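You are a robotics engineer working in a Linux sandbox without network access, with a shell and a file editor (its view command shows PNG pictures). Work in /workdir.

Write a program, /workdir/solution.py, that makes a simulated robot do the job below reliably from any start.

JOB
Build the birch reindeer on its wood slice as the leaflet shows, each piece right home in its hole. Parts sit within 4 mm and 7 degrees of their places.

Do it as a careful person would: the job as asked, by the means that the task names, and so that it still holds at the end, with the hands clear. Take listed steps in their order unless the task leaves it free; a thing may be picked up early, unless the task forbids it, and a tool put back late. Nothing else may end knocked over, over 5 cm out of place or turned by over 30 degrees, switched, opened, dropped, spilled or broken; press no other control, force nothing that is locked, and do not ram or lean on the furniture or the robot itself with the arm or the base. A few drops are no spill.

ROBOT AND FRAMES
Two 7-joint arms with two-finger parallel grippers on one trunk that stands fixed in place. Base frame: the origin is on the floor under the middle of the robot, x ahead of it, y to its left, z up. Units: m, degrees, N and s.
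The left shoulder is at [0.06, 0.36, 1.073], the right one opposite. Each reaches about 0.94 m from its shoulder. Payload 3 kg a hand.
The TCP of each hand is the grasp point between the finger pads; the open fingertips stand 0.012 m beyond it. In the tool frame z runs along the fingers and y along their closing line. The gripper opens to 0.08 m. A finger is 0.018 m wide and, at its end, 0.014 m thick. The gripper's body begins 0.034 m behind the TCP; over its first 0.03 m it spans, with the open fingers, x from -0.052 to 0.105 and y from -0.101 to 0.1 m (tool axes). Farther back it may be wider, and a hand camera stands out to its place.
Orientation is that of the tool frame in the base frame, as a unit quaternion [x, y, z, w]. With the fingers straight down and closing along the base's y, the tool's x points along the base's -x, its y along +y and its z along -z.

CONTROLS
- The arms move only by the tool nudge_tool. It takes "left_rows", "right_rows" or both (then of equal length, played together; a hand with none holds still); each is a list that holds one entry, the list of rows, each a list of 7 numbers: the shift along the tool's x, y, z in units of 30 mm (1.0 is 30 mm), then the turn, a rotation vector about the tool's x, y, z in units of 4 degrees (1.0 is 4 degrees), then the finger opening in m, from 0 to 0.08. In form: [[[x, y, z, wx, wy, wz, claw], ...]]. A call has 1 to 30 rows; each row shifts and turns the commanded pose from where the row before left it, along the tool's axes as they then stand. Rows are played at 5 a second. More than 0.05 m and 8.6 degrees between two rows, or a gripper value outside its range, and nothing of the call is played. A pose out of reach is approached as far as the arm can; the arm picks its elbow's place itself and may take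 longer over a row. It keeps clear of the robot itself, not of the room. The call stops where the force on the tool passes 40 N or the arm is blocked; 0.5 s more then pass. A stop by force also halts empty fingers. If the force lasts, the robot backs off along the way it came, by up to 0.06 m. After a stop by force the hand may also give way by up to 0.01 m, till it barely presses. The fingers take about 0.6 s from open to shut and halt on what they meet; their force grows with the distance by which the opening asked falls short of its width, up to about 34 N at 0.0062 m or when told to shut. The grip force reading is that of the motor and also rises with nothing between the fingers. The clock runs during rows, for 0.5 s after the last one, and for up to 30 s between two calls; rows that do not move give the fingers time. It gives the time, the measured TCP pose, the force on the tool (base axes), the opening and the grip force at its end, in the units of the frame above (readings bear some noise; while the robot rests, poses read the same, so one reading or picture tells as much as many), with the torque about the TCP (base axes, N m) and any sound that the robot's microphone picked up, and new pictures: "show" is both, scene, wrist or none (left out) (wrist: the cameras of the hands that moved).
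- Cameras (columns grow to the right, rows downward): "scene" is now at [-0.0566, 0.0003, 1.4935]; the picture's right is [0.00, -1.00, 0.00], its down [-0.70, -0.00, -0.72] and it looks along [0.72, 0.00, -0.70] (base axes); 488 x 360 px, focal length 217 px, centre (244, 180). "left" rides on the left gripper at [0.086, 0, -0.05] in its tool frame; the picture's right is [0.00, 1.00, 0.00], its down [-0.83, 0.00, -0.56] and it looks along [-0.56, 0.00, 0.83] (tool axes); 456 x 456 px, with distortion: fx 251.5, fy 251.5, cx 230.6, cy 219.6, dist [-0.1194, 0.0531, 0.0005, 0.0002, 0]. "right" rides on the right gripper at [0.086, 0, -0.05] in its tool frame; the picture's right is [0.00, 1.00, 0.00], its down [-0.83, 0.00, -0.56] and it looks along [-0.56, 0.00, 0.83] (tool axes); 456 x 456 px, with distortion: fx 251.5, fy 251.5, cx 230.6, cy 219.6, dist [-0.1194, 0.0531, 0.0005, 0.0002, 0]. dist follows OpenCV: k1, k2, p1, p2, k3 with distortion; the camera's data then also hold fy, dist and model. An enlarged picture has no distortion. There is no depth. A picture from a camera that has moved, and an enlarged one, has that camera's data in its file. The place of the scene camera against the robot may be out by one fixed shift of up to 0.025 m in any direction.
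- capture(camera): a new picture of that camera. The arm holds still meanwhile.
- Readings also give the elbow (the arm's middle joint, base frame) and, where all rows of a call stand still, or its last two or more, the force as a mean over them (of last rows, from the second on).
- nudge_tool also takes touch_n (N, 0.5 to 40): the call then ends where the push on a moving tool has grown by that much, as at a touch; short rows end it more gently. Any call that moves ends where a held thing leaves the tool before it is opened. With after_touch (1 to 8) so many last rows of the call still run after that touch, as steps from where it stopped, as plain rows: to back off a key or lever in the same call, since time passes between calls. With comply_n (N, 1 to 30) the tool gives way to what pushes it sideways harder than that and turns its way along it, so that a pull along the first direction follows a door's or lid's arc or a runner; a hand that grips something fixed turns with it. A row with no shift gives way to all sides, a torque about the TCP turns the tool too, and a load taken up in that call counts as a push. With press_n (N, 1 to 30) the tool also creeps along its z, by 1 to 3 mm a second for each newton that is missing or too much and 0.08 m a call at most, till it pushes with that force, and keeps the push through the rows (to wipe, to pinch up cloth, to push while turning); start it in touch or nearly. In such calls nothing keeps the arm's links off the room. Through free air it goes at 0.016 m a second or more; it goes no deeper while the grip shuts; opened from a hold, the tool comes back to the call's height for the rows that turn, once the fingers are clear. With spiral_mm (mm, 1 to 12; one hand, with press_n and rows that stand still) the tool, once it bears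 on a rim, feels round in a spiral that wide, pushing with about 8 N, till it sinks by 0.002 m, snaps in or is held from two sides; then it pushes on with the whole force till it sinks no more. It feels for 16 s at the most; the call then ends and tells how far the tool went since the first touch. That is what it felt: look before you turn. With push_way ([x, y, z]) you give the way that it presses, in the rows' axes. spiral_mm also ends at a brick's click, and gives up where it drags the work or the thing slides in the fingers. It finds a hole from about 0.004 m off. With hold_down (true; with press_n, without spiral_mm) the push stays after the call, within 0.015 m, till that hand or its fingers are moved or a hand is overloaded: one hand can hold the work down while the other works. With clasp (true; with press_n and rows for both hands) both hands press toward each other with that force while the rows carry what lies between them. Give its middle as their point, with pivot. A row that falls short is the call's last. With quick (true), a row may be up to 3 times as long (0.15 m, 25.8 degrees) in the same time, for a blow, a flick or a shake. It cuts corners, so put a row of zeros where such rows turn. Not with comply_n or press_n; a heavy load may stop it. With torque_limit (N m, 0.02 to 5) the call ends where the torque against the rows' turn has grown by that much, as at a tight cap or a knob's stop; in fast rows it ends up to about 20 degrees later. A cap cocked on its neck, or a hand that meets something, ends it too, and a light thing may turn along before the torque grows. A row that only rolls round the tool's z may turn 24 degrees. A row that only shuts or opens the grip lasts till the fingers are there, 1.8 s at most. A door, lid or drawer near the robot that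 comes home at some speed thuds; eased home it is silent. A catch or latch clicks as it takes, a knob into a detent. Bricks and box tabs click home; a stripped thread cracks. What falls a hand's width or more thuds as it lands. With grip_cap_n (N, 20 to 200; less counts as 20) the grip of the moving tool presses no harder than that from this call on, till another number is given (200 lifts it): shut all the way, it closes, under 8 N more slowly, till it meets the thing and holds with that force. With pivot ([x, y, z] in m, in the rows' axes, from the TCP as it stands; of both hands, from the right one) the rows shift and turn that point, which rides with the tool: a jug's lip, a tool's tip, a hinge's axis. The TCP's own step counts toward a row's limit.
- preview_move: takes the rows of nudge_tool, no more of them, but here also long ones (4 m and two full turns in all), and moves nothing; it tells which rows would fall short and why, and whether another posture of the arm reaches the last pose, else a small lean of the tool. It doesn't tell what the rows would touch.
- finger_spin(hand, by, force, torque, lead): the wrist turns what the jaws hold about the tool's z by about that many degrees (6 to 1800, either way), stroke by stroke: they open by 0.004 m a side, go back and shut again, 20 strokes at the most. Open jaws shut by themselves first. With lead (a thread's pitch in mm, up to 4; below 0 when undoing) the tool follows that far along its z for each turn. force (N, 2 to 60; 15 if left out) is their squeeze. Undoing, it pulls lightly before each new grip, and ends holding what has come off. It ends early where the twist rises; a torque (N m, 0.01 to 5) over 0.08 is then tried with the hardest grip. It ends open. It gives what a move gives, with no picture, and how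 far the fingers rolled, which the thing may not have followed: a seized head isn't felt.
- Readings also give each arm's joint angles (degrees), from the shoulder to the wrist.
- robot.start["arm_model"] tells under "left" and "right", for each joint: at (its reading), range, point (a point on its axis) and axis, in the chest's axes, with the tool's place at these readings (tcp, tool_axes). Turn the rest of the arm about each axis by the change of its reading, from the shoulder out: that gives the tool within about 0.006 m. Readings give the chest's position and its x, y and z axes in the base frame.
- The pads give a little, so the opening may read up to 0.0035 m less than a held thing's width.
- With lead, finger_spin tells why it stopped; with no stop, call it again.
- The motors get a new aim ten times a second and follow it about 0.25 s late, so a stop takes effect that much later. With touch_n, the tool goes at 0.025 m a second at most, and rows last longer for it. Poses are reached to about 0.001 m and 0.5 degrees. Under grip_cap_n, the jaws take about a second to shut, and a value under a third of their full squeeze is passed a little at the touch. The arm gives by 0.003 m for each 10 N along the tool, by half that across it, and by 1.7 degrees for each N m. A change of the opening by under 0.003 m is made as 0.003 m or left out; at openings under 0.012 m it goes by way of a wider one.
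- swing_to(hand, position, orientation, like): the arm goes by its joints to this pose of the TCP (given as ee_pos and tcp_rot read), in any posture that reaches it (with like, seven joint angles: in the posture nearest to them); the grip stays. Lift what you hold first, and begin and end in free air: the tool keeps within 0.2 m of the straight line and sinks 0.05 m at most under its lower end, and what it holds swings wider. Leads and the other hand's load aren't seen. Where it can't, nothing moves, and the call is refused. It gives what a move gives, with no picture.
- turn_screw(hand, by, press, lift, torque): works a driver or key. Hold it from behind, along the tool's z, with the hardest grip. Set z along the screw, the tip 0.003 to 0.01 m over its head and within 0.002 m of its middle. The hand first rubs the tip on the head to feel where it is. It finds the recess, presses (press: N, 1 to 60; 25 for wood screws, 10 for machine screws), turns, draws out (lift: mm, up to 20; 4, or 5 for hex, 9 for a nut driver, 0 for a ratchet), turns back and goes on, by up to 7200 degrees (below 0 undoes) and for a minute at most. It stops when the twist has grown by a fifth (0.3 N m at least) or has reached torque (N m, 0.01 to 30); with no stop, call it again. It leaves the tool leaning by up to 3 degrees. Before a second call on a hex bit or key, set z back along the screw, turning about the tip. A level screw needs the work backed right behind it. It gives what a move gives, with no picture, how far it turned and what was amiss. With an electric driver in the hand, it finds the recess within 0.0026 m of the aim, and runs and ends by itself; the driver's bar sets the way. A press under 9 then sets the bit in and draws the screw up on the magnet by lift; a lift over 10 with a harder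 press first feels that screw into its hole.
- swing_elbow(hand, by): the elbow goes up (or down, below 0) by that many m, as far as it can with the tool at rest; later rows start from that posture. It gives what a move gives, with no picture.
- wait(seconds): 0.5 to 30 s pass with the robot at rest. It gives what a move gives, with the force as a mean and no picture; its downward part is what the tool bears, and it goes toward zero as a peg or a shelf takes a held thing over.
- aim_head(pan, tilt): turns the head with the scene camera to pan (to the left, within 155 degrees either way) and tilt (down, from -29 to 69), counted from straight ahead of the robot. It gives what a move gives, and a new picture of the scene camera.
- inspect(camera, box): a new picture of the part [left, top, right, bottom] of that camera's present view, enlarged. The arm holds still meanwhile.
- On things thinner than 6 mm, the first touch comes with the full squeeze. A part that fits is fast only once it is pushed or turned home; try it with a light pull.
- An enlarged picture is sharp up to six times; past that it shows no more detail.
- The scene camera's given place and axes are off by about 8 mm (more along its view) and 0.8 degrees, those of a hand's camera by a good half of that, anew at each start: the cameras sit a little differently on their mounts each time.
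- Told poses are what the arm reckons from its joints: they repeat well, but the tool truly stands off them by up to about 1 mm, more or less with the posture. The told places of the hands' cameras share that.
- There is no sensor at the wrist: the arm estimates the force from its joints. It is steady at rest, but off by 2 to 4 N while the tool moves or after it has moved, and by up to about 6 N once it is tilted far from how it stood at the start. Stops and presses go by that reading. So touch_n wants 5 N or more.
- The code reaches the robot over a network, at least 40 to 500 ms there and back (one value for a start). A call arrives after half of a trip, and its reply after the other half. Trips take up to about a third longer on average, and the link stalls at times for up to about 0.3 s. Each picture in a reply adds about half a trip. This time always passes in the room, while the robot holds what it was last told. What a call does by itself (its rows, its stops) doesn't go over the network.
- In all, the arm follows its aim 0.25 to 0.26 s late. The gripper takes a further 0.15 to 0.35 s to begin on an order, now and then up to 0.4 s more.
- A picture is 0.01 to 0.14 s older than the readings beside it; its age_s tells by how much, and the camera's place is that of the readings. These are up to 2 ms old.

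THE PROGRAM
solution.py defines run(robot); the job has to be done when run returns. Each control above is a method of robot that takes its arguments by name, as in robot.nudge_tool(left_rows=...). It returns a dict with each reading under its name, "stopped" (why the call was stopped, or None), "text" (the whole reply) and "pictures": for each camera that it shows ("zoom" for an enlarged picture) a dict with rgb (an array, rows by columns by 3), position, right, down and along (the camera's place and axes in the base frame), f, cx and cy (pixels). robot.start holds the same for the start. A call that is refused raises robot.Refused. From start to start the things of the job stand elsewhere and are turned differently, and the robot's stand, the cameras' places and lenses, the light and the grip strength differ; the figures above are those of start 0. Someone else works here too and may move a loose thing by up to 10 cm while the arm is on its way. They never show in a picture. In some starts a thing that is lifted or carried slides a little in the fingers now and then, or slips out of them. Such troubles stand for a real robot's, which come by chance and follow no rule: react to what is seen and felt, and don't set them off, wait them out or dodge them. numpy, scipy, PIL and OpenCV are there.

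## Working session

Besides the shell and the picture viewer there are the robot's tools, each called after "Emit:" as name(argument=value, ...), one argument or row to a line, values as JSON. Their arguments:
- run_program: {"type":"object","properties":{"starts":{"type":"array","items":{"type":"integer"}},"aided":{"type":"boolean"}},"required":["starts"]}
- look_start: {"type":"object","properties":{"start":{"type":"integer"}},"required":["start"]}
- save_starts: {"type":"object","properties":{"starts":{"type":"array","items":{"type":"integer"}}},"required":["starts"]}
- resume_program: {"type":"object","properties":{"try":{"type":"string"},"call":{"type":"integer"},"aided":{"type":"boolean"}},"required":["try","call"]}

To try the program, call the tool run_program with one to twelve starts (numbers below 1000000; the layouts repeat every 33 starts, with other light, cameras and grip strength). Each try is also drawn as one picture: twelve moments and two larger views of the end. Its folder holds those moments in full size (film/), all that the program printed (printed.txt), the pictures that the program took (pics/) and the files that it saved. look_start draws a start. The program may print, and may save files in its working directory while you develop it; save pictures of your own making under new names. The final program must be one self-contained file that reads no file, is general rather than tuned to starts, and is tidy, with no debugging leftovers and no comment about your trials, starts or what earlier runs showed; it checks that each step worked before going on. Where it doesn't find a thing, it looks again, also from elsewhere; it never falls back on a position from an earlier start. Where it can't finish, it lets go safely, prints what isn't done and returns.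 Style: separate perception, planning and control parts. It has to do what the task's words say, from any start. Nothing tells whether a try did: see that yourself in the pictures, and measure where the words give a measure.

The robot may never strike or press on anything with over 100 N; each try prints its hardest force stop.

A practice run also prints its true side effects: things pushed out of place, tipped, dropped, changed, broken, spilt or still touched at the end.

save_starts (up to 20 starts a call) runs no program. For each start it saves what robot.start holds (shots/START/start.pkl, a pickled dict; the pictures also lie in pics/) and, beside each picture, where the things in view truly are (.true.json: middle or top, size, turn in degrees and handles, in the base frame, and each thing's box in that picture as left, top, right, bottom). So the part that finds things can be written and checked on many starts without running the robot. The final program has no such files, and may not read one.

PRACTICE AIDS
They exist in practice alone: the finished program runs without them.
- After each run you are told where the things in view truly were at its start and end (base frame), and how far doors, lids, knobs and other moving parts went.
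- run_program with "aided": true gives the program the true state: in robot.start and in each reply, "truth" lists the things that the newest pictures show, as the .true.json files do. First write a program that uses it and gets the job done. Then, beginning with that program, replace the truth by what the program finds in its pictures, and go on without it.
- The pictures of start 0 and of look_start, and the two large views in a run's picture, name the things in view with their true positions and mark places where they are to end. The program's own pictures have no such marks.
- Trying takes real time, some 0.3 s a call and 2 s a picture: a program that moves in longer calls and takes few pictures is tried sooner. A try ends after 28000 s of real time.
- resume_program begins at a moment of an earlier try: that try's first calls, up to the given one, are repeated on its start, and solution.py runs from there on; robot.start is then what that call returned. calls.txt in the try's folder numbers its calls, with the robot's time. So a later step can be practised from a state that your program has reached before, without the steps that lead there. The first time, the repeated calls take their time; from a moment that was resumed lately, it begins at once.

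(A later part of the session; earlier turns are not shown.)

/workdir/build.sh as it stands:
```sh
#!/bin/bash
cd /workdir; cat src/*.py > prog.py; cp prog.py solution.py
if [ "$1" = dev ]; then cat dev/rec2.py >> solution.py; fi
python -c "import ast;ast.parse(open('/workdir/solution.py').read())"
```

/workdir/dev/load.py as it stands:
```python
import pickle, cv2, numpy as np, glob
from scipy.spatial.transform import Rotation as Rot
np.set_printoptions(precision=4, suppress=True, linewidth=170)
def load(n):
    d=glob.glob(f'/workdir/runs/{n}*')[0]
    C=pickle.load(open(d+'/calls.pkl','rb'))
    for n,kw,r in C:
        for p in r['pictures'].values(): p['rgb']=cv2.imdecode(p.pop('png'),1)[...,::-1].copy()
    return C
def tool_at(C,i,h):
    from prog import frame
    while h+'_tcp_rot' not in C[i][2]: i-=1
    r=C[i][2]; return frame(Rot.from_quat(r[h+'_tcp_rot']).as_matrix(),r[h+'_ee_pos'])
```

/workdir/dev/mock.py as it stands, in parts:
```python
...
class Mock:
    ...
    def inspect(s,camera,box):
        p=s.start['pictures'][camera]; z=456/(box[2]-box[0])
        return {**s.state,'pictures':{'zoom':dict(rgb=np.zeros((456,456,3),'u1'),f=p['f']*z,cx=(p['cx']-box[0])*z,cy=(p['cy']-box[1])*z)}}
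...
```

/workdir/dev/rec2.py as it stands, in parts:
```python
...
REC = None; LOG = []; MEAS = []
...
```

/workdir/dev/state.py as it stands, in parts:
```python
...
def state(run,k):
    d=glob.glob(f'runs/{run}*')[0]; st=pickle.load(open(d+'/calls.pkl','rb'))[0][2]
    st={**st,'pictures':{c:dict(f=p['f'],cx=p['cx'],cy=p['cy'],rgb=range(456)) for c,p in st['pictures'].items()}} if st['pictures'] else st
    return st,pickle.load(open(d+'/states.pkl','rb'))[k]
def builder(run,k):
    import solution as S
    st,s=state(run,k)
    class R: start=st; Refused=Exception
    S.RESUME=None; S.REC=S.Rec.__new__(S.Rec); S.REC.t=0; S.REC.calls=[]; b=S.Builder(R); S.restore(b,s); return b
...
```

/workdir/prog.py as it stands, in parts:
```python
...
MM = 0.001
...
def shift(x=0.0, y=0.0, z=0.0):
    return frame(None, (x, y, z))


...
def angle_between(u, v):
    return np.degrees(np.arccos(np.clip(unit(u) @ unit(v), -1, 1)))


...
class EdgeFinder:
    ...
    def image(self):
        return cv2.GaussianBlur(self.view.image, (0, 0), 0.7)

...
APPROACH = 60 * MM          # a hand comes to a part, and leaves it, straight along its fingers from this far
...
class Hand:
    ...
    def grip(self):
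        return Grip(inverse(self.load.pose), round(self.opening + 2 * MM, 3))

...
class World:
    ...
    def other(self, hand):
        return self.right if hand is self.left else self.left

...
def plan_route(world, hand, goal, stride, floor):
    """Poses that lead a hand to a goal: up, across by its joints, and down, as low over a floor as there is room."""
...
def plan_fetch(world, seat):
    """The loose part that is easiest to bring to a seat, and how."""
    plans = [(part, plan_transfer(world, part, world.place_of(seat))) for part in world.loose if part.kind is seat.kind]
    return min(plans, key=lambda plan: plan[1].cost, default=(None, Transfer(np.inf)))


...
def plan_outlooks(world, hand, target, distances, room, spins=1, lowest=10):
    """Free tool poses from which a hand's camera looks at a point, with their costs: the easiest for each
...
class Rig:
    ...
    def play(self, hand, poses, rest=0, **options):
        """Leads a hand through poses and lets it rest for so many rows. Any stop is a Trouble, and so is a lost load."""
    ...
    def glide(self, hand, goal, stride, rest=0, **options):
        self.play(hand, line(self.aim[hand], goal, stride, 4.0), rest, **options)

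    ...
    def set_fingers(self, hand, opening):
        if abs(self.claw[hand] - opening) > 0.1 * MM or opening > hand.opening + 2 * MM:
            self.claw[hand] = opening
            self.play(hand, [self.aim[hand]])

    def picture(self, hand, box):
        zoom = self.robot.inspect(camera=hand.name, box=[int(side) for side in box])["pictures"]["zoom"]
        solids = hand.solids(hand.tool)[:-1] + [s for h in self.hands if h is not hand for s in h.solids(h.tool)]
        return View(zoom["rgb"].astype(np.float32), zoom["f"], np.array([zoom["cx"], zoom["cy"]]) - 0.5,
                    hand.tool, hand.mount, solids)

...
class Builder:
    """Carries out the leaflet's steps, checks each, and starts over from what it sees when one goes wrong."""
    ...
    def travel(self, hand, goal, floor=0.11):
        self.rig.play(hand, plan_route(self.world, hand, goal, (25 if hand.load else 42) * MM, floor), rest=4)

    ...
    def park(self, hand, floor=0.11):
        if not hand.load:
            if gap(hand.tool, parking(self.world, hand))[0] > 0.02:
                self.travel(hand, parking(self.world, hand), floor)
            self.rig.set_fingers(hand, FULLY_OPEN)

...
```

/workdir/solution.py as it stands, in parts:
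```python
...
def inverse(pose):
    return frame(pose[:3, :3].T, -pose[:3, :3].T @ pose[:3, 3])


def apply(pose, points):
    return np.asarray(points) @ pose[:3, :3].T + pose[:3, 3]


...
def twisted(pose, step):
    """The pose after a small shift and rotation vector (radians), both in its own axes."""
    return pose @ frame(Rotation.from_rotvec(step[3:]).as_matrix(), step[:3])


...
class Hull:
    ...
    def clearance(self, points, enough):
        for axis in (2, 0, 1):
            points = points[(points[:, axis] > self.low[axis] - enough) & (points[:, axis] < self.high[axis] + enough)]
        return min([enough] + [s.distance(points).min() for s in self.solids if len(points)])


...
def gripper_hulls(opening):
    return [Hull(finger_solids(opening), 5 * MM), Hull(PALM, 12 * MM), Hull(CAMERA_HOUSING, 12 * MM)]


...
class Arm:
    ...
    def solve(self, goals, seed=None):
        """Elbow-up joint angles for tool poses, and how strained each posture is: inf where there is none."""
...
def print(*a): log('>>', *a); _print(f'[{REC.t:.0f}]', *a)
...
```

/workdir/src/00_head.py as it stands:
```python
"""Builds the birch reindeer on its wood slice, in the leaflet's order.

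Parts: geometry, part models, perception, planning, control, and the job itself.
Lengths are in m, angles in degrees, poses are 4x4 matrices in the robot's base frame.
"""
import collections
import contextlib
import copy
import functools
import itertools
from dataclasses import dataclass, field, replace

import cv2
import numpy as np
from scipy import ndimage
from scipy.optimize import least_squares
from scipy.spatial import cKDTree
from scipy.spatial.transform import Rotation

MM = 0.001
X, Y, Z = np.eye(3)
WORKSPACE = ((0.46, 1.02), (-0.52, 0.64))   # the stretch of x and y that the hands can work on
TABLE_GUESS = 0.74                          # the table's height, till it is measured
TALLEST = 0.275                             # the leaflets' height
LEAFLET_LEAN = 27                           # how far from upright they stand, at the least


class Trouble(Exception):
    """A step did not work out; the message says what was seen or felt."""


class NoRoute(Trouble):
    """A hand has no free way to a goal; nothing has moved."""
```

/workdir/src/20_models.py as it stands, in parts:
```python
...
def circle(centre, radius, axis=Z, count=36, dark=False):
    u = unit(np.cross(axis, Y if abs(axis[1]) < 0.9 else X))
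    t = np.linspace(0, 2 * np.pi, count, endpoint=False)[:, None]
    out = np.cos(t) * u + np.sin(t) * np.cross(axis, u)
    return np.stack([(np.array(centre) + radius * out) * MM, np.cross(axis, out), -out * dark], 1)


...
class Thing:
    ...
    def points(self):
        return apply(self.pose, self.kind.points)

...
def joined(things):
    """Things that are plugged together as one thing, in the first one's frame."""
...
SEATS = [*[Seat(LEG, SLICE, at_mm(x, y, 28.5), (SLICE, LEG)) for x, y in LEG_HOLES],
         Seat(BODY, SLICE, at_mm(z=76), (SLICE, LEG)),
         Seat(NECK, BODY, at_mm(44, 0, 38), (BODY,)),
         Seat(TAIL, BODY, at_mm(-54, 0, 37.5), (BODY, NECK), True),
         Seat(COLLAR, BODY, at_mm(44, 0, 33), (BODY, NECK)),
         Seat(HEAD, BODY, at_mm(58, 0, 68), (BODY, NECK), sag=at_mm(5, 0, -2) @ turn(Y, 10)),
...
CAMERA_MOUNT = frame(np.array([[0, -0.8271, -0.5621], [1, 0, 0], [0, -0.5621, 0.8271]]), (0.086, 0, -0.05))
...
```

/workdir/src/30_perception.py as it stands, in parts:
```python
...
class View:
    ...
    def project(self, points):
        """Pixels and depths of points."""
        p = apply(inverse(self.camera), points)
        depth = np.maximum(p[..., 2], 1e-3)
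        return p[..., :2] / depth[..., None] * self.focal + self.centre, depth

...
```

```bash
cd /workdir && awk '$1>=765 && $1<=1018' runs/020_start53/log.txt | cut -c1-170; cat dev/vmeas.py; cat dev/ed.py; cat dev/state.py
```

```text
 768.7 measure #76 collar SEATED x2 sup 0.81 n155 d [-0.9 -0.5 -0.1] [ 0.2  0.6 -0. ] 
 768.7 check collar proud -0.1 twist 0.0 
 768.7 >> The collar is in.
 768.7 -- S18 call 315 fetch head
 768.7 plan_fetch head left 0.0 tilt 0 grip [0. 0. 5.]  
 783.2 measure #77 head STANDING x1 sup 0.97 n220 d [-0.6 -0.3  1.6] [ 0.2 -0.   0.7] 
 783.2 measure #78 head STANDING x1 sup 0.60 n240 d [-0.6 -0.3  1.5] [ 0.2 -0.1  0.7] 
 790.8 home_in miss [-0.36 -0.08  0.17] 0.25 
 792.8 take width 38.1 
 794.9 -- S19 call 325 put_in head
 794.9 plan_peek [ -1.78 -24.91  14.04] tilt 1 
 805.8 measure #79 body GUIDE x1 sup 0.85 n130 d [ 0.   0.2 -0. ] [-0.1 -0.2 -0.4] 
 805.8 measure #80 body ? x1 sup 0.83 n108 d [-0.5 -0.6 -1.3] [-0.  -0.2  0.4] 
 805.8 measure #81 head LOAD x2 sup 0.73 n390 d [ 0.1  0.2 -0.3] [-0.2 -0.4 -0.3] 
 805.8 line_up eye-tip [ -54. -254.   72.] arm err [0.4 0.6 1.2] load [ 0.24 -0.17  4.94] 
 813.1 home_in miss [-0.06  0.12 -0.29] 0.45 
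 815.0 glide at [ 0.2 -0.3 -6.2] lag [-0.3 -0.1  2.5] F [-1.1, -0.3, -0.8] w 38.1 
 816.7 glide at [  0.2  -0.3 -10.7] lag [-0.4 -0.   2.3] F [-0.8, -0.2, -1.1] w 38.1 
 818.4 glide at [  0.3  -0.2 -15.4] lag [-0.4  0.1  1.8] F [-1.7, -0.3, -1.0] w 38.1 
 819.5 slide_in True 
 824.1 measure #82 head WOBBLE x2 sup 0.93 n457 d [-2.5  1.   0.9] [-0.4 -5.1 -0.8] 
 824.1 check head proud 0.6 twist -0.8 
 824.1 >> The head is in.
 824.1 -- S20 call 341 fetch antler
 824.1 plan_fetch antler right 0.6 tilt 15 grip [10.  0. 28.]  
 840.4 measure #83 antler STANDING x1 sup 0.77 n86 d [ 0.1 -0.2 -0.1] [-0.1  0.1  1.5] 
 840.4 measure #84 antler STANDING x1 sup 0.82 n254 d [ 7.7 -0.3  0.4] [-0.   0.4  1.7] 
 840.4 -- S21 call 346 fetch antler
 840.4 plan_fetch antler right 0.6 tilt 0 grip [10.  0. 28.]  
 845.4 measure #85 antler STANDING x1 sup 0.63 n96 d [-1.1  0.1  0. ] [-0.2  0.  -0.1] 
 845.4 measure #86 antler STANDING x1 sup 0.88 n98 d [-5.5  0.7  0. ] [-0.2 -0.5  0.1] 
 845.4 -- S22 call 348 fetch antler
 845.4 plan_fetch antler right 0.6 tilt 1 grip [13.  0. 37.]  
 849.5 measure #87 antler STANDING x1 sup 0.85 n105 d [0.5 0.  0. ] [-0.1 -0.4 -0. ] 
 849.5 measure #88 antler STANDING x1 sup 0.64 n96 d [-0.4 -0.2 -0.1] [-0.3 -0.  -0.5] 
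 856.8 home_in miss [ 0.38 -0.19 -0.23] 0.23 
 858.3 take width 4.1 
 860.4 -- S23 call 356 put_in antler
 860.4 plan_peek [-0.18 -1.13 13.95] tilt 5 
 874.8 measure #89 head WOBBLE x1 sup 0.94 n186 d [ 0.2 -0.7  0.5] [-0.7  0.  -0.2] 
 874.8 measure #90 head ? x1 sup 0.97 n193 d [-0.8  1.8 -1.5] [0.7 0.1 0.4] 
 874.8 measure #91 antler LOAD x2 sup 0.74 n239 d [ 2.3  0.2 -2.2] [ 0.1 -0.   0.4] 
 874.8 line_up eye-tip [184. 200. 238.] arm err [-1.6 -0.9  1.3] load [15.74 -0.15 34.63] 
 883.5 home_in miss [ 0.35 -0.47  0.19] 0.37 
 885.4 glide at [ 0.3  0.2 -5.9] lag [ 0.3 -0.6 -0.8] F [-0.4, 1.4, -0.2] w 4.1 
 885.4 measure #92 head WOBBLE x1 sup 0.95 n162 d [ 0.1 -0.2 -0.1] [-0.4  0.1 -0.2] 
 885.4 measure #93 head ? x1 sup 0.95 n177 d [-0.9  1.9 -1.1] [0.7 0.1 0.4] 
 885.4 measure #94 antler LOAD x2 sup 0.76 n210 d [0.  0.  0.1] [0.1 0.1 0.3] 
 885.4 line_up eye-tip [182. 199. 260.] arm err [-1.6 -0.9  0.9] load [15.71 -0.11 34.75] 
 885.4 has_entered True [ 0.11  0.   -3.74] 
 889.1 glide at [  0.3   0.5 -11.2] lag [ 0.3 -0.7 -0.9] F [0.2, 0.4, -0.5] w 4.1 
 891.0 glide at [  0.3   1.5 -15.9] lag [ 0.2 -0.2 -0.3] F [-0.8, 1.2, -0.9] w 4.1 
 892.1 slide_in True 
 896.7 measure #95 antler SEATED x2 sup 0.61 n372 d [ 0.4 -0.   1.6] [ 0.5  1.  -0.2] 
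 896.7 check antler proud 1.6 twist -0.2 
 896.7 >> The antler is in.
 896.7 -- S24 call 377 fetch antler
 896.7 plan_fetch antler right 0.0 tilt 0 grip [10.  0. 28.]  
 912.7 measure #96 antler STANDING x1 sup 0.64 n234 d [-0.8 -1.8  0.1] [0.3 0.  0.6] 
 912.7 measure #97 antler STANDING x1 sup 0.70 n242 d [-2.1 -1.   0.4] [ 0.5 -0.3  0.7] 
 912.7 -- S25 call 382 fetch antler
 912.7 plan_fetch antler right 0.0 tilt 1 grip [10.  0. 28.]  
 916.4 measure #98 antler STANDING x1 sup 0.53 n94 d [ 0.3  0.1 -0.2] [ 0.6 -0.   0.7] 
 916.4 measure #99 antler STANDING x1 sup 0.84 n106 d [ 2.4 -0.2  0.1] [ 1.3 -0.5  0.9] 
 916.4 -- S26 call 384 fetch antler
 916.4 plan_fetch antler right 0.0 tilt 1 grip [10.  0. 28.]  
 920.0 measure #100 antler STANDING x1 sup 0.81 n101 d [ 1.6 -0.4 -0. ] [ 1.2 -0.5  0.1] 
 920.0 measure #101 antler STANDING x1 sup 0.82 n243 d [-1.3 -0.4 -0. ] [ 1.  -0.3 -0.7] 
 920.0 -- S27 call 386 fetch antler
 920.0 plan_fetch antler right 0.0 tilt 1 grip [10.  0. 28.]  
 923.6 measure #102 antler STANDING x1 sup 0.63 n247 d [ 2.1 -1.2  0.2] [ 0.4  0.1 -0.7] 
 923.6 measure #103 antler STANDING x1 sup 0.82 n105 d [ 1.4 -0.2  0.1] [ 1.2 -0.5  0.6] 
 923.6 -- S28 call 388 fetch antler
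 923.6 plan_fetch antler right 0.0 tilt 1 grip [10.  0. 28.]  
 927.2 measure #104 antler STANDING x1 sup 0.83 n102 d [0.8 0.1 0.2] [ 1.2 -0.9  0.1] 
 927.2 measure #105 antler STANDING x1 sup 0.79 n242 d [-1.6  0.  -0.1] [ 0.9 -0.1 -0.5] 
 934.5 home_in miss [-0.19 -0.15  0.09] 0.30 
 936.0 take width 4.1 
 938.1 -- S29 call 396 put_in antler
 938.1 plan_peek [-0.13 -1.27 13.94] tilt 5 
 956.7 measure #106 head WOBBLE x1 sup 0.89 n133 d [ 0.1  0.2 -0.1] [ 0.7  0.2 -0. ] 
 956.7 measure #107 head ? x1 sup 0.88 n140 d [-0.2  0.6 -1.6] [-0.7  0.1  0.1] 
 956.7 measure #108 antler LOAD x2 sup 0.64 n148 d [ 2.2  0.2 -2.4] [-0.   0.8  0.2] 
 956.7 line_up eye-tip [230. 258.  98.] arm err [-0.8 -0.2  1.5] load [11.75 -0.16 25.95] 
 965.6 home_in miss [0.58 0.15 0.44] 0.32 
 967.5 glide at [-0.2  0.4 -7.2] lag [-0.1 -0.5 -1.1] F [-2.4, 1.4, 0.9] w 4.1 
 967.5 measure #109 head WOBBLE x1 sup 0.89 n133 d [ 0.1 -0.1 -0.1] [-0.1 -0.  -0.3] 
 967.5 measure #110 head ? x1 sup 0.92 n137 d [-0.4  1.  -1.5] [-0.2 -0.   0.3] 
 967.5 measure #111 antler LOAD x2 sup 0.69 n111 d [0.  0.  0.1] [-0.1  0.   0.2] 
 967.5 line_up eye-tip [233. 255. 122.] arm err [-1.  -0.4  1.5] load [11.74 -0.11 26.02] 
 967.5 has_entered True [ 0.19  0.16 -5.11] 
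 971.4 glide at [ -0.1   0.8 -11.2] lag [-0.1 -0.6  0.1] F [-2.0, -1.4, 0.3] w 4.1 
 973.3 glide at [ -0.    1.4 -16.3] lag [-0.1 -0.5  0.2] F [-2.1, 1.9, 2.6] w 4.1 
 974.4 slide_in True 
 978.8 measure #112 antler SEATED x2 sup 0.71 n434 d [0.5 0.1 1.4] [-0.5  1.5 -0. ] 
 978.8 check antler proud 1.4 twist -0.0 
 978.8 >> The antler is in.
 978.8 -- S30 call 417 fetch nose
 978.8 plan_fetch nose right 1.3 tilt 30 grip [0. 0. 6.]  
 993.5 measure #113 nose STANDING x1 sup 0.92 n48 d [-0.1  0.1 -0.5] [-0. -0. -0.] 
1000.8 home_in miss [-0.14  0.21 -0.58] 0.14 
1002.3 take width 18.4 
1004.4 -- S31 call 427 put_in nose
1004.4 plan_peek [-25.99 -11.97  -1.33] tilt 65 
1017.0 measure #114 head WOBBLE x1 sup 0.31 n113 d [-1.6 -1.9 -2.3] [ 5.2  3.6 -0.1] 
1017.0 >> Setback: the head is not where it was.
1017.0 -- S32 call 430 take_stock
"""vmeas.py run size idx...: pictures of measurements with the fitted edges."""
import sys,glob; sys.path.insert(0,'dev'); sys.path.insert(0,'.')
from load import *
def tiles(run,size,ids,dots=True):
    C=load(run); M,_=pickle.load(open(glob.glob(f'runs/{run}*')[0]+'/meas.pkl','rb')); out=[]
    for i in ids:
        for v in M[i]['views']:
            im=C[v['pic']][2]['pictures']['zoom']['rgb'][...,::-1]; k=size/len(im); im=cv2.resize(im,(size,size),interpolation=cv2.INTER_CUBIC)
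            if dots:
                for p in (v['dots']+.5)*k-.5: cv2.circle(im,tuple(int(c*4) for c in p),4,(0,255,0),-1,cv2.LINE_AA,2)
            cv2.putText(im,f"#{i} {M[i]['name']} {M[i]['support']:.2f} p{v['pic']}",(3,14),0,0.45,(0,255,255),1,cv2.LINE_AA); out.append(im)
    return out
def save(T,cols):
    T=T+[T[0]*0]*(-len(T)%cols); cv2.imwrite('/tmp/w.png',np.vstack([np.hstack(T[i:i+cols]) for i in range(0,len(T),cols)]))
if __name__=='__main__':
    size=int(sys.argv[2]); T=tiles(sys.argv[1],size,map(int,sys.argv[3:])); save(T,min(len(T),1600//size))
def sub(p,a,b):
    p='/workdir/'+({'head':'src/00_head.py','geo':'src/10_geometry.py','mod':'src/20_models.py','per':'src/30_perception.py','edg':'src/35_edges.py','pla':'src/40_planning.py','con':'src/50_control.py','job':'src/60_job.py','rec':'dev/rec2.py'}.get(p,p))
    s=open(p).read(); assert s.count(a)==1,(p,a,s.count(a)); open(p,'w').write(s.replace(a,b))
def between(p,a,z,b):
    """replace from the start of a up to (not including) z"""
    p='/workdir/'+({'head':'src/00_head.py','geo':'src/10_geometry.py','mod':'src/20_models.py','per':'src/30_perception.py','edg':'src/35_edges.py','pla':'src/40_planning.py','con':'src/50_control.py','job':'src/60_job.py','rec':'dev/rec2.py'}.get(p,p))
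    s=open(p).read(); assert s.count(a)==1,(p,a,s.count(a)); i=s.index(a); j=s.index(z,i+len(a)) if z else len(s); open(p,'w').write(s[:i]+b+s[j:])
"""state.py run S: builds solution.py so that it resumes from that snapshot; builder(run,S) restores it offline."""
import sys,glob,pickle,base64,zlib,os; sys.path.insert(0,'.'); sys.path.insert(0,'dev')
import numpy as np
def state(run,k):
    d=glob.glob(f'runs/{run}*')[0]; st=pickle.load(open(d+'/calls.pkl','rb'))[0][2]
    st={**st,'pictures':{c:dict(f=p['f'],cx=p['cx'],cy=p['cy'],rgb=range(456)) for c,p in st['pictures'].items()}} if st['pictures'] else st
    return st,pickle.load(open(d+'/states.pkl','rb'))[k]
def builder(run,k):
    import solution as S
    st,s=state(run,k)
    class R: start=st; Refused=Exception
    S.RESUME=None; S.REC=S.Rec.__new__(S.Rec); S.REC.t=0; S.REC.calls=[]; b=S.Builder(R); S.restore(b,s); return b
if __name__=='__main__':
    st,s=state(sys.argv[1],int(sys.argv[2])); os.system('./build.sh dev')
    open('solution.py','a').write(f"import base64,zlib\nRESUME = pickle.loads(zlib.decompress(base64.b64decode({base64.b64encode(zlib.compress(pickle.dumps((st,s))))!r})))\n"+''.join(open(f).read() for f in sys.argv[3:]))
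    print('resume at call',s['call'],s['why'])
```

```bash
cd /workdir && python dev/vmeas.py 020_start53 400 112 114 115 83 84 97 98
```

```text
(no output)
```

View /tmp/w.png

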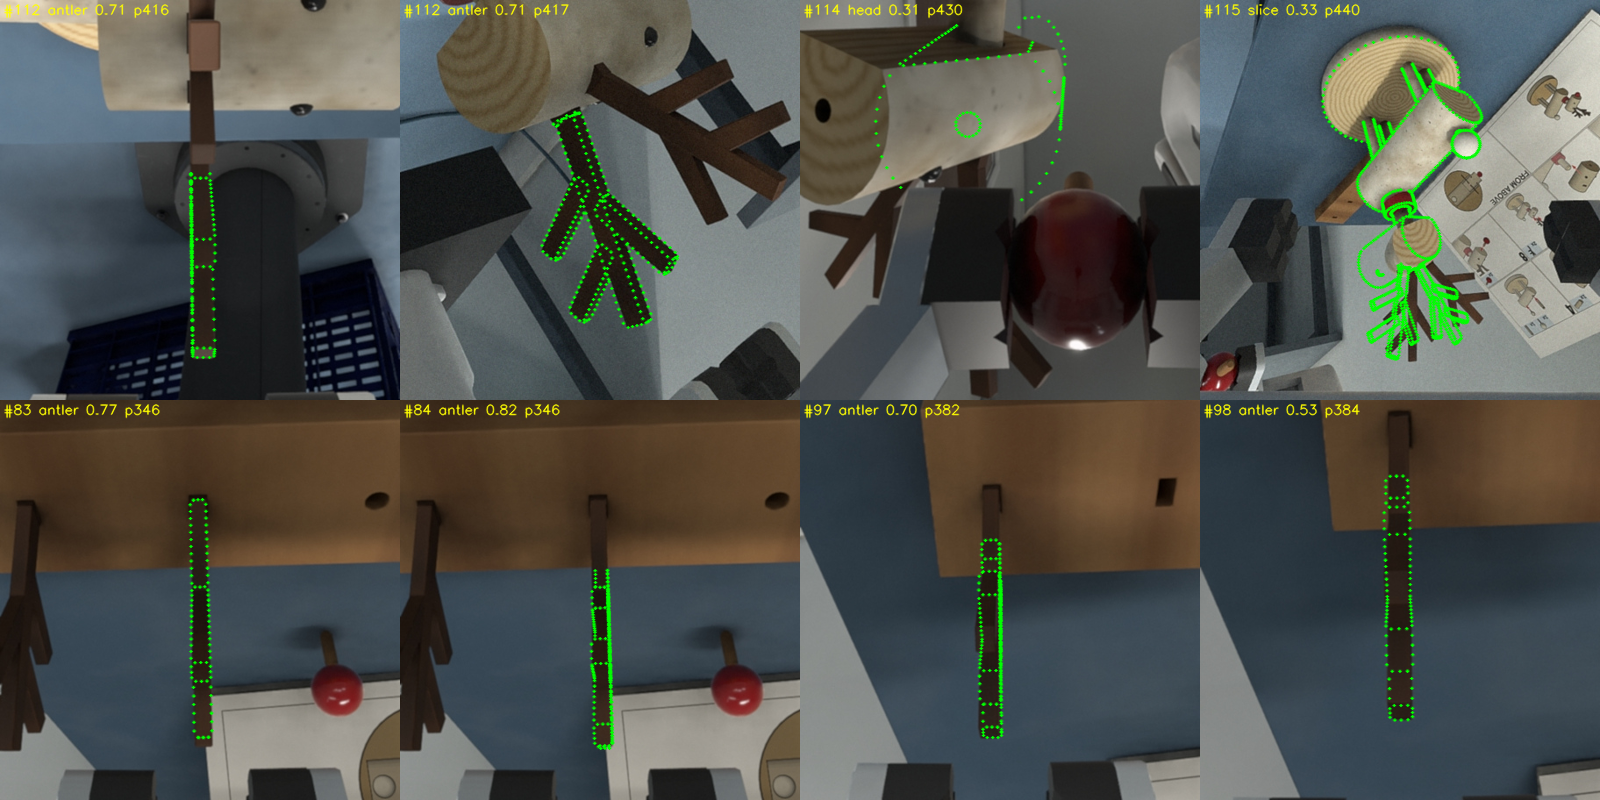

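```bash
cd /workdir && cat dev/track.py dev/load.py; cat > /tmp/a.py <<'E'
import sys; sys.path.insert(0,'dev'); sys.path.insert(0,'.')
import state, solution as S, numpy as np, pickle
from solution import *
b=state.builder('020_start53',30); w=b.world
C=pickle.load(open('runs/020_start53/calls.pkl','rb'))
aim={h.name:b.rig.aim[h] for h in w.hands}
for i in range(418,432):
    n,kw,r=C[i]
    if n!='nudge_tool': print(i,n); continue
    for h in w.hands:
        rows=kw.get(h.name+'_rows')
        if not rows: continue
        out=[]
        for row in rows[0]:
            aim[h.name]=twisted(aim[h.name],np.r_[np.array(row[:3])*0.03,np.radians(np.array(row[3:6])*4)])
            t=aim[h.name]; q,_=h.arm.solve([t])
            best=(1,None)
            for th in w.reindeer:
                pts=apply(inverse(t),th.points)
                for k,hull in enumerate(gripper_hulls(round(max(row[6],0.02),3))):
                    c=hull.clearance(pts,0.1)
                    if c<best[0]: best=(c,th.kind.name,k)
            out.append(f'{best[0]*1e3:.0f}{best[1][0]}{best[2]}')
        print(i,h.name,r['t'],np.round(t[:3,3],3),' '.join(out),r[h.name+'_joint angles'], r[h.name+'_ft_force'])
E
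python /tmp/a.py
```

```text
import sys; sys.path.insert(0,'dev'); sys.path.insert(0,'.')
from load import *
from prog import *
np.set_printoptions(precision=2,suppress=True,linewidth=200,formatter={'float':lambda v:f'{v:6.2f}'})
C=load(sys.argv[1]); t0,t1=map(float,sys.argv[2:4]); aim={h:tool_at(C,0,h) for h in('left','right')}
for i,(n,kw,r) in enumerate(C):
    if n!='nudge_tool': continue
    h='left' if 'left_rows' in kw else 'right'; a=aim[h]; rows=kw[h+'_rows'][0]
    for w in rows: aim[h]=twisted(aim[h],np.r_[np.array(w[:3])*.03,np.radians(np.array(w[3:6])*4)])
    T=tool_at(C,i,h)
    if t0<=r['t']<=t1: print(i,f"{r['t']:.1f}",h[0],len(rows),'step',(aim[h]-a)[:3,3]*1e3,'err',(T-aim[h])[:3,3]*1e3,np.degrees(Rot.from_matrix(T[:3,:3]@aim[h][:3,:3].T).as_rotvec()),'pos',T[:3,3]*1e3%100,'F',np.array(r[h+'_ft_force']),r['stopped'] or '')
    if r['stopped'] or 'out of reach' in r['text']: aim[h]=T
import pickle, cv2, numpy as np, glob
from scipy.spatial.transform import Rotation as Rot
np.set_printoptions(precision=4, suppress=True, linewidth=170)
def load(n):
    d=glob.glob(f'/workdir/runs/{n}*')[0]
    C=pickle.load(open(d+'/calls.pkl','rb'))
    for n,kw,r in C:
        for p in r['pictures'].values(): p['rgb']=cv2.imdecode(p.pop('png'),1)[...,::-1].copy()
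    return C
def tool_at(C,i,h):
    from prog import frame
    while h+'_tcp_rot' not in C[i][2]: i-=1
    r=C[i][2]; return frame(Rot.from_quat(r[h+'_tcp_rot']).as_matrix(),r[h+'_ee_pos'])
[0] 418 left 987.7 [0.5  0.5  1.06] 100s0 100s0 100s0 100s0 100s0 100s0 100s0 100s0 100s0 100s0 100s0 100s0 100s0 100s0 100s0 100s0 100s0 100s0 100s0 100s0 100s0 100s0 100s0 100s0 100s0 100s0 100s0 100s0 [8.4, -15.1, -25.2, 134.8, -7.7, 59.3, -12.2] [0.9, -0.3, -0.3]
[0] 419 right 989.2 [ 0.66 -0.03  1.01] 23a0 [50.6, 27.8, -27.7, 92.3, 19.9, 61.7, -159.0] [-1.3, 1.0, 0.9]
[0] 420 right 993.5 [ 0.79 -0.15  0.82] 31a0 27a0 33a0 64a0 76a1 85a1 61a1 38a1 18a1 15a1 15h1 15h1 15h1 15h1 15h1 [45.2, 55.2, -31.6, 92.0, 16.5, 15.5, -149.1] [-1.6, 1.2, 0.9]
[0] 421 inspect
[0] 422 right 995.3 [ 0.79 -0.15  0.82] 15h1 [45.2, 55.2, -31.6, 92.0, 16.5, 15.5, -149.1] [-1.5, 1.2, 0.9]
[0] 423 right 998.4 [ 0.82 -0.15  0.78] 15h1 15h1 15h1 15h1 15h1 15h1 16h1 17h1 18h1 20h1 22h1 [40.1, 63.3, -28.8, 82.5, 16.0, 15.8, -148.2] [-0.8, -0.2, 0.9]
[0] 424 right 999.7 [ 0.82 -0.15  0.77] 22h1 22h1 [39.5, 64.2, -28.5, 81.3, 15.9, 15.8, -148.1] [-1.3, -0.7, 0.6]
[0] 425 right 1000.8 [ 0.82 -0.15  0.77] 22h1 [39.3, 64.8, -28.5, 80.5, 15.8, 16.0, -148.0] [-2.0, -0.3, 1.3]
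[0] 426 right 1002.3 [ 0.82 -0.15  0.77] 22h1 [39.3, 64.8, -28.5, 80.6, 15.8, 16.0, -148.0] [-2.1, -0.3, 1.6]
[0] 427 right 1004.4 [ 0.82 -0.15  0.8 ] 24h1 26h1 27h1 28h1 29h1 31h1 [39.9, 60.8, -28.9, 83.1, 14.7, 17.3, -148.3] [-1.0, 1.1, 0.9]
[0] 428 right 1011.4 [ 0.65 -0.12  0.9 ] 42h1 47a1 41a1 42a1 52a1 61a1 70a1 79a1 79h1 78h1 78h1 77h1 78h1 78h1 79h0 71h0 63h0 55h0 48h0 46h0 48h0 50h0 39h0 33h0 35h0 35h0 35h0 35h0 35h0 [18.0, 30.2, -9.6, 113.6, 88.7, 65.9, -139.4] [-1.4, 0.5, 0.9]
[0] 429 left 1017.0 [0.55 0.04 0.96] 100s0 100s0 100s0 100s0 100s0 100s0 100s0 100s0 100s0 100s0 100s0 100s0 93t1 92t1 92t1 92t1 92t1 92t1 92t1 [31.8, 10.1, -4.7, 126.7, 62.1, 41.3, -50.7] [-0.3, 0.4, -0.5]
[0] 430 inspect
[0] 431 right 1021.4 [ 0.55 -0.06  0.96] 33h0 39h0 50h0 45h0 50a0 44a0 51a0 58h1 56h1 56h1 56h1 56h1 56h1 [23.6, 11.4, -4.7, 131.7, 93.5, 57.3, -138.5] [0.7, 3.4, 0.1]
```

```bash
cd /workdir && cat > /tmp/exp1.py <<'E'

def _work(b):
    w, rig = b.world, b.rig
    part, tr = plan_fetch(w, SEATS[-1]); h = tr.hand; o = w.other(h)
    b.park(o)
    target = np.array([0.69, -0.09, 0.95])
    st = plan_outlooks(w, o, target, (0.33,), 60 * MM, lowest=-5)
    st = min(st, key=lambda s: angle_between((s.tool @ CAMERA_MOUNT)[:3, 3] - target, (-1, 0.35, 0.0)) + 3 * s.cost)
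    b.travel(o, st.tool)
    rig.set_fingers(h, tr.grip.opening)
    route = plan_route(w, h, tr.tool @ shift(z=-APPROACH), 42 * MM, 0.11)
    for p in route[:7]: rig.play(h, [p])
    for p in route[7:] + [tr.tool @ shift(z=-30 * MM), tr.tool @ shift(z=-5 * MM)]:
        rig.glide(h, p, 8 * MM, rest=2)
        v = rig.picture(o, [0, 0, 456, 456])
        im = v.image.astype(np.uint8)[..., ::-1].copy(); raw = im.copy()
        for pts, c in ((np.concatenate([apply(h.tool, x.points) for x in h.hulls]), (0, 255, 0)), (joined(w.reindeer).points[::9] * 0 + apply(w.slice.pose, joined(w.reindeer).kind.points[::9]), (0, 0, 255))):
            for q in v.project(pts)[0]: cv2.circle(im, tuple(int(a) for a in q), 1, c, -1)
        cv2.imwrite(f'x{len(REC.calls):03d}.jpg', np.hstack([raw, im]))
Builder.work = _work
Builder.wind_up = lambda b: None
E
python dev/state.py 020_start53 30 /tmp/exp1.py; awk '$1>=505 && $1<=700' runs/020_start65/log.txt | cut -c1-220 | grep -v "measure #.*slice"
```

```text
resume at call 417 fetch nose
 505.8 glide at [  0.5  -0.3 -11.4] lag [ 1.3 -2.8  0.1] F [1.2, -2.6, -0.4] w 15.9 
 507.2 glide at [  0.3  -0.2 -14.6] lag [ 1.1 -2.7  1.1] F [1.3, -2.7, -0.5] w 15.9 
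 508.6 glide at [ -0.3  -0.3 -18.5] lag [ 0.5 -2.8  1.4] F [1.4, -2.4, -0.1] w 15.9 
 509.5 slide_in True 
 513.5 measure #57 neck SEATED x2 sup 0.77 n193 d [-0.3  0.2  0.1] [-0. -0. -0.] 
 513.5 check neck proud 0.1 twist -0.0 
 513.5 >> The neck is in.
 513.5 -- S12 call 235 fetch tail
 513.5 plan_fetch tail right 0.2 tilt 10 grip [0. 0. 6.]  
 534.6    !! 240 ['heard: thud']
 534.6 measure #58 tail STANDING x1 sup 0.04 n73 d [1.2 1.  0. ] [ 0. -0.  0.] 
 534.6 >> Setback: the tail is not where it was.
 534.6 -- S13 call 241 take_stock
 588.0 find slice[736 -29 764]103 
 588.0 plan_review [array([ 0.16, -0.17,  0.25]), array([-0.17, -0.19,  0.21])] (2.2s)
 598.9 measure #61 tail SEATED x2 sup 0.23 n71 d [-4.4  1.3 -5.1] [-0. -0.  0.] 
 598.9 measure #62 leg SEATED x2 sup 0.81 n56 d [-0.2  0.2 -0. ] [-0.2  0.2  0. ] 
 598.9 check leg proud 0.6 twist -0.0 
 598.9 measure #63 leg SEATED x2 sup 0.89 n67 d [-0.6 -0.1  0. ] [0.  0.5 0. ] 
 598.9 check leg proud 0.4 twist -0.0 
 598.9 measure #64 leg SEATED x2 sup 0.74 n62 d [ 0.3 -0.3  0. ] [-0.3 -0.4 -0. ] 
 598.9 check leg proud 0.2 twist 0.0 
 598.9 measure #65 leg SEATED x2 sup 0.73 n70 d [-0.4  0.1 -0. ] [-0.2 -0.2  0. ] 
 598.9 check leg proud 0.1 twist 0.0 
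 598.9 measure #66 body SEATED x2 sup 0.87 n287 d [ 0.1 -0.3  0.1] [-0.2 -0.2 -0.1] 
 598.9 check body proud 0.2 twist -0.2 
 598.9 measure #67 neck SEATED x2 sup 0.80 n188 d [ 0.1 -0.   0.3] [-0.5 -0.2 -0. ] 
 598.9 check neck proud 0.1 twist 0.0 
 598.9 find head[597 -62 754]41 collar[584  19 747]0 leg block[669 278 760]-107 antler block[ 719 -219  760]-178 antler[ 720 -247  760]4 antler[ 720 -291  760]1 nose[728 106 766]0 tail[ 776 -270  751]-95! (6.7s)
 598.9 -- S14 call 270 fetch tail
 598.9 plan_fetch tail NONE (4.1s)
 598.9 >> Setback: no way was found to bring the tail to its place.
 598.9 -- S15 call 270 take_stock
 669.8 find slice[735 -28 764]104 
 669.8 plan_review [array([0.16, 0.17, 0.25]), array([-0.19,  0.11,  0.26])] (2.0s)
 684.5 measure #70 tail SEATED x2 sup 0.25 n100 d [-0.3 -0.2  2.4] [0.1 0.  0. ] 
 684.5 measure #71 leg SEATED x2 sup 0.83 n51 d [ 0. -0.  0.] [ 0.1 -0.3 -0. ] 
 684.5 check leg proud 0.6 twist 0.0 
 684.5 measure #72 leg SEATED x2 sup 0.70 n51 d [ 1.4 -2.1  0.2] [-0.7 -0.4  0. ] 
 684.5 check leg proud 0.6 twist 0.0 
 684.5 measure #73 leg SEATED x2 sup 0.82 n57 d [-0.1 -0.1 -0. ] [0.1 0.  0. ] 
 684.5 check leg proud 0.2 twist 0.0 
 684.5 measure #74 leg SEATED x2 sup 0.67 n60 d [ 0.1 -0.2  0. ] [-0.3  0.5  0. ] 
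 684.5 check leg proud 0.1 twist -0.0 
 684.5 measure #75 body SEATED x2 sup 0.91 n310 d [0.1 0.  0. ] [-0.2  0.1 -0. ] 
 684.5 check body proud 0.2 twist -0.2 
 684.5 measure #76 neck SEATED x2 sup 0.72 n189 d [-0.1  0.1  0.1] [-0.2  0.2 -0. ] 
 684.5 check neck proud 0.3 twist 0.0 
 684.5 find head[598 -63 754]41 collar[585  20 747]0 leg block[670 278 760]-106 antler[ 722 -292  760]3 nose[728 106 766]0 antler block[ 718 -220  760]-178 antler[ 720 -248  760]5 tail[ 776 -270  751]-96! (6.6s)
 684.5 -- S16 call 299 fetch tail
 684.5 plan_fetch tail NONE (4.2s)
 684.5 >> Setback: no way was found to bring the tail to its place.
 684.5 -- S17 call 299 take_stock
```

Emit:
resume_program(
  try="020_start53",
  call=417,
)

```text
start 53: the program ran to its end; ended at 990 s after 2 calls; force stops 0; side effects: none; picture: runs/021_start53/film.png
truly, at the start (base frame, m): small birch slice middle [0.682, 0.023, 0.752], turned -93.0 degrees; thin birch leg middle [0.759, 0.395, 0.788], turned -106.0 degrees; thin birch leg middle [0.817, 0.378, 0.788], turned -106.0 degrees; thin birch leg middle [0.744, 0.342, 0.788], turned -106.0 degrees; thin birch leg middle [0.802, 0.325, 0.788], turned -106.0 degrees; reindeer body middle [0.599, -0.196, 0.761], turned -75.0 degrees; thick birch neck middle [0.706, 0.204, 0.77], turned -16.0 degrees; red collar ring middle [0.738, 0.155, 0.747], turned 172.0 degrees; reindeer head middle [0.655, 0.171, 0.757], turned 83.0 degrees; brown antler middle [0.736, -0.239, 0.781], turned -8.0 degrees; brown antler middle [0.742, -0.194, 0.781], turned -8.0 degrees; red nose middle [0.823, -0.155, 0.758], turned 19.0 degrees; white pompom tail middle [0.807, 0.073, 0.76], turned 9.0 degrees; boxwood pick middle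 [0.618, 0.46, 0.773], turned -90.0 degrees; boxwood pick middle [0.696, 0.46, 0.773], turned -90.0 degrees; leg block middle [0.773, 0.334, 0.75], turned -106.0 degrees
truly, at the end (base frame, m): small birch slice middle [0.682, 0.024, 0.752], turned -94.0 degrees; thin birch leg middle [0.674, 0.066, 0.792], turned -110.0 degrees; thin birch leg middle [0.696, 0.065, 0.792], turned 131.0 degrees; thin birch leg middle [0.691, -0.019, 0.792], turned -140.0 degrees; thin birch leg middle [0.669, -0.017, 0.792], turned -80.0 degrees; reindeer body middle [0.683, 0.024, 0.844], turned 86.0 degrees; thick birch neck middle [0.68, -0.021, 0.878], turned -4.0 degrees; red collar ring middle [0.679, -0.02, 0.873], turned -147.0 degrees; reindeer head middle [0.678, -0.037, 0.91], turned 86.0 degrees; brown antler middle [0.653, -0.025, 0.947], turned 175.0 degrees; brown antler middle [0.704, -0.029, 0.948], turned -4.0 degrees; white pompom tail middle [0.686, 0.077, 0.868], turned -145.0 degrees; antler block middle [0.728, -0.166, 0.75], turned -9.0 degrees; boxwood pick middle [0.618, 0.46, 0.773], turned -90.0 degrees; reindeer leaflet middle [0.959, -0.005, 0.873], turned -91.0 degrees; leg block middle [0.773, 0.334, 0.75], turned -106.0 degrees
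[990] Traceback (most recent call last):
  File "solution.py", line 2173, in run
    try: _run(REC)
         ~~~~^^^^^
  File "solution.py", line 2076, in run
    builder.work()
    ~~~~~~~~~~~~^^
  File "solution.py", line 2188, in _work
    b.travel(o, st.tool)
    ~~~~~~~~^^^^^^^^^^^^
  File "solution.py", line 1672, in travel
    self.rig.play(hand, plan_route(self.world, hand, goal, (25 if hand.load else 42) * MM, floor), rest=4)
    ~~~~~~~~~~~~~^^^^^^^^^^^^^^^^^^^^^^^^^^^^^^^^^^^^^^^^^^^^^^^^^^^^^^^^^^^^^^^^^^^^^^^^^^^^^^^^^^^^^^^^^
  File "solution.py", line 1572, in play
    raise Trouble(f"the {hand.name} hand did not arrive: {stop}")
<run_path>.Trouble: the left hand did not arrive: it is out of reach

real 5s cpu 2s calls 3 pics 0
```

```bash
cd /workdir && python - <<'E'
import pickle
C=pickle.load(open('runs/021_start53/calls.pkl','rb'))
print(C[-1][2]['text'][:1500])
E
sed -i 's/lowest=-5/lowest=12/; s/(-1, 0.35, 0.0)) + 3 \* s.cost/(-1, 0.5, 0.3)) + 12 * s.cost/' /tmp/exp1.py; python dev/state.py 020_start53 30 /tmp/exp1.py; python dev/vmeas.py 020_start65 500 58; awk '$1>=513 && $1<=536' runs/020_start65/log.txt | head; grep -n "^23[5-9]\|^24[0-1]" runs/020_start65/calls.txt | cut -c1-150
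```

```text
t: 990.1
left_ee_pos: [0.5557, 0.2258, 1.0045]
left_tcp_rot: [0.115, 0.95, 0.289, 0.02]
left_ft_force: [-0.9, -1.8, 0.2]
left_wrist_torque: [0.05, -0.1, -0.21]
left_width: 0.0799
left_grip_force: 0.1
left_joint angles: [24.9, 3.8, 0.2, 125.4, -36.3, 65.1, 31.2]
left_elbow: [0.1539, 0.3161, 1.3829]
left hand out of reach, approached as far as the arm can: row 9 (row 9: the arm would meet the other arm; short by 0.032 m and 4.0 degrees)
right_ee_pos: [0.6594, -0.0316, 1.0144]
right_tcp_rot: [0.998, -0.039, -0.003, -0.047]
right_ft_force: [-0.8, -0.1, -0.5]
right_wrist_torque: [-0.14, 0.01, 0.06]
right_width: 0.018
right_grip_force: 0.1
right_joint angles: [50.6, 27.8, -27.7, 92.3, 19.9, 61.8, -159.0]
right_elbow: [0.224, -0.2208, 1.3191]
left joints allow a turn about the tool's z of: [240.0, -80.0]
chest position: [0.0001, -0.0001, 1.073]
chest axes: [[1.0, -0.0002, 0.0], [0.0002, 1.0, 0.0001], [0.0, -0.0001, 1.0]]
head pan, tilt: [4.9, 46.1]
resume at call 417 fetch nose
 513.5 measure #57 neck SEATED x2 sup 0.77 n193 d [-0.3  0.2  0.1] [-0. -0. -0.] 
 513.5 check neck proud 0.1 twist -0.0 
 513.5 >> The neck is in.
 513.5 -- S12 call 235 fetch tail
 513.5 plan_fetch tail right 0.2 tilt 10 grip [0. 0. 6.]  
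 534.6    !! 240 ['heard: thud']
 534.6 measure #58 tail STANDING x1 sup 0.04 n73 d [1.2 1.  0. ] [ 0. -0.  0.] 
 534.6 >> Setback: the tail is not where it was.
 534.6 -- S13 call 241 take_stock
235:235 513.8 s inspect
236:236 519.7 s nudge_tool
237:237 521.3 s nudge_tool
238:238 522.8 s nudge_tool
239:239 529.6 s nudge_tool
240:240 534.6 s nudge_tool
241:241 534.8 s inspect
```

```bash
cd /workdir && python - <<'E'
s=open('/tmp/exp1.py').read()
s=s.replace("    b.travel(o, st.tool)\n","")
s=s.replace("    for p in route[:7]: rig.play(h, [p])\n","""    for p in route[:7]: rig.play(h, [p])
    st = plan_outlooks(w, o, target, (0.33, 0.4), 60 * MM, lowest=8)
    st = min(st, key=lambda s: angle_between((s.tool @ CAMERA_MOUNT)[:3, 3] - target, (-1, 0.8, 0.2)) + 8 * s.cost)
    with contextlib.suppress(Trouble): b.travel(o, st.tool)
""")
s=s.replace("np.hstack([raw, im]))","np.hstack([raw, im]))\n        z = REC.inspect(camera='scene', box=[250, 100, 340, 190])['pictures']['zoom']['rgb']; cv2.imwrite(f's{len(REC.calls):03d}.jpg', z[..., ::-1])")
open('/tmp/exp1.py','w').write(s)
E
python dev/state.py 020_start53 30 /tmp/exp1.py
```

```text
resume at call 417 fetch nose
```

Emit:
resume_program(
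  try="020_start53",
  call=417,
)

```text
start 53: the program ran to its end; ended at 1023 s after 28 calls; force stops 0; side effects: none; picture: runs/022_start53/film.png
truly, at the start (base frame, m): small birch slice middle [0.682, 0.023, 0.752], turned -93.0 degrees; thin birch leg middle [0.759, 0.395, 0.788], turned -106.0 degrees; thin birch leg middle [0.817, 0.378, 0.788], turned -106.0 degrees; thin birch leg middle [0.744, 0.342, 0.788], turned -106.0 degrees; thin birch leg middle [0.802, 0.325, 0.788], turned -106.0 degrees; reindeer body middle [0.599, -0.196, 0.761], turned -75.0 degrees; thick birch neck middle [0.706, 0.204, 0.77], turned -16.0 degrees; red collar ring middle [0.738, 0.155, 0.747], turned 172.0 degrees; reindeer head middle [0.655, 0.171, 0.757], turned 83.0 degrees; brown antler middle [0.736, -0.239, 0.781], turned -8.0 degrees; brown antler middle [0.742, -0.194, 0.781], turned -8.0 degrees; red nose middle [0.823, -0.155, 0.758], turned 19.0 degrees; white pompom tail middle [0.807, 0.073, 0.76], turned 9.0 degrees; boxwood pick middle [0.618, 0.46, 0.773], turned -90.0 degrees; boxwood pick middle [0.696, 0.46, 0.773], turned -90.0 degrees; leg block middle [0.773, 0.334, 0.75], turned -106.0 degrees
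truly, at the end (base frame, m): small birch slice middle [0.682, 0.024, 0.752], turned -94.0 degrees; thin birch leg middle [0.674, 0.066, 0.792], turned -111.0 degrees; thin birch leg middle [0.696, 0.065, 0.792], turned 131.0 degrees; thin birch leg middle [0.691, -0.019, 0.792], turned -140.0 degrees; thin birch leg middle [0.669, -0.017, 0.792], turned -80.0 degrees; reindeer body middle [0.683, 0.024, 0.844], turned 87.0 degrees; thick birch neck middle [0.682, -0.022, 0.878], turned 10.0 degrees; red collar ring middle [0.681, -0.021, 0.873], turned -146.0 degrees; reindeer head middle [0.688, -0.038, 0.909], turned 105.0 degrees; brown antler middle [0.664, -0.038, 0.948], turned -165.0 degrees; brown antler middle [0.713, -0.024, 0.946], turned 15.0 degrees; red nose middle [0.823, -0.155, 0.758], turned 19.0 degrees; white pompom tail middle [0.686, 0.077, 0.868], turned -144.0 degrees; antler block middle [0.728, -0.166, 0.75], turned -9.0 degrees; reindeer leaflet middle [0.959, -0.005, 0.873], turned -91.0 degrees; leg block middle [0.773, 0.334, 0.75], turned -106.0 degrees
real 29s cpu 2s calls 29 pics 12
```

```bash
cd /workdir && python - <<'E'
import cv2,glob,numpy as np
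X=sorted(glob.glob('runs/022_start53/x*.jpg')); S=sorted(glob.glob('runs/022_start53/s0*.jpg'))
R=[np.hstack([cv2.imread(x),cv2.resize(cv2.imread(s),(456,456))]) for x,s in zip(X,S)]
print(len(R)); cv2.imwrite('/tmp/w.png',np.vstack([R[i] for i in (1,3,5)]))
E
```

```text
6
```

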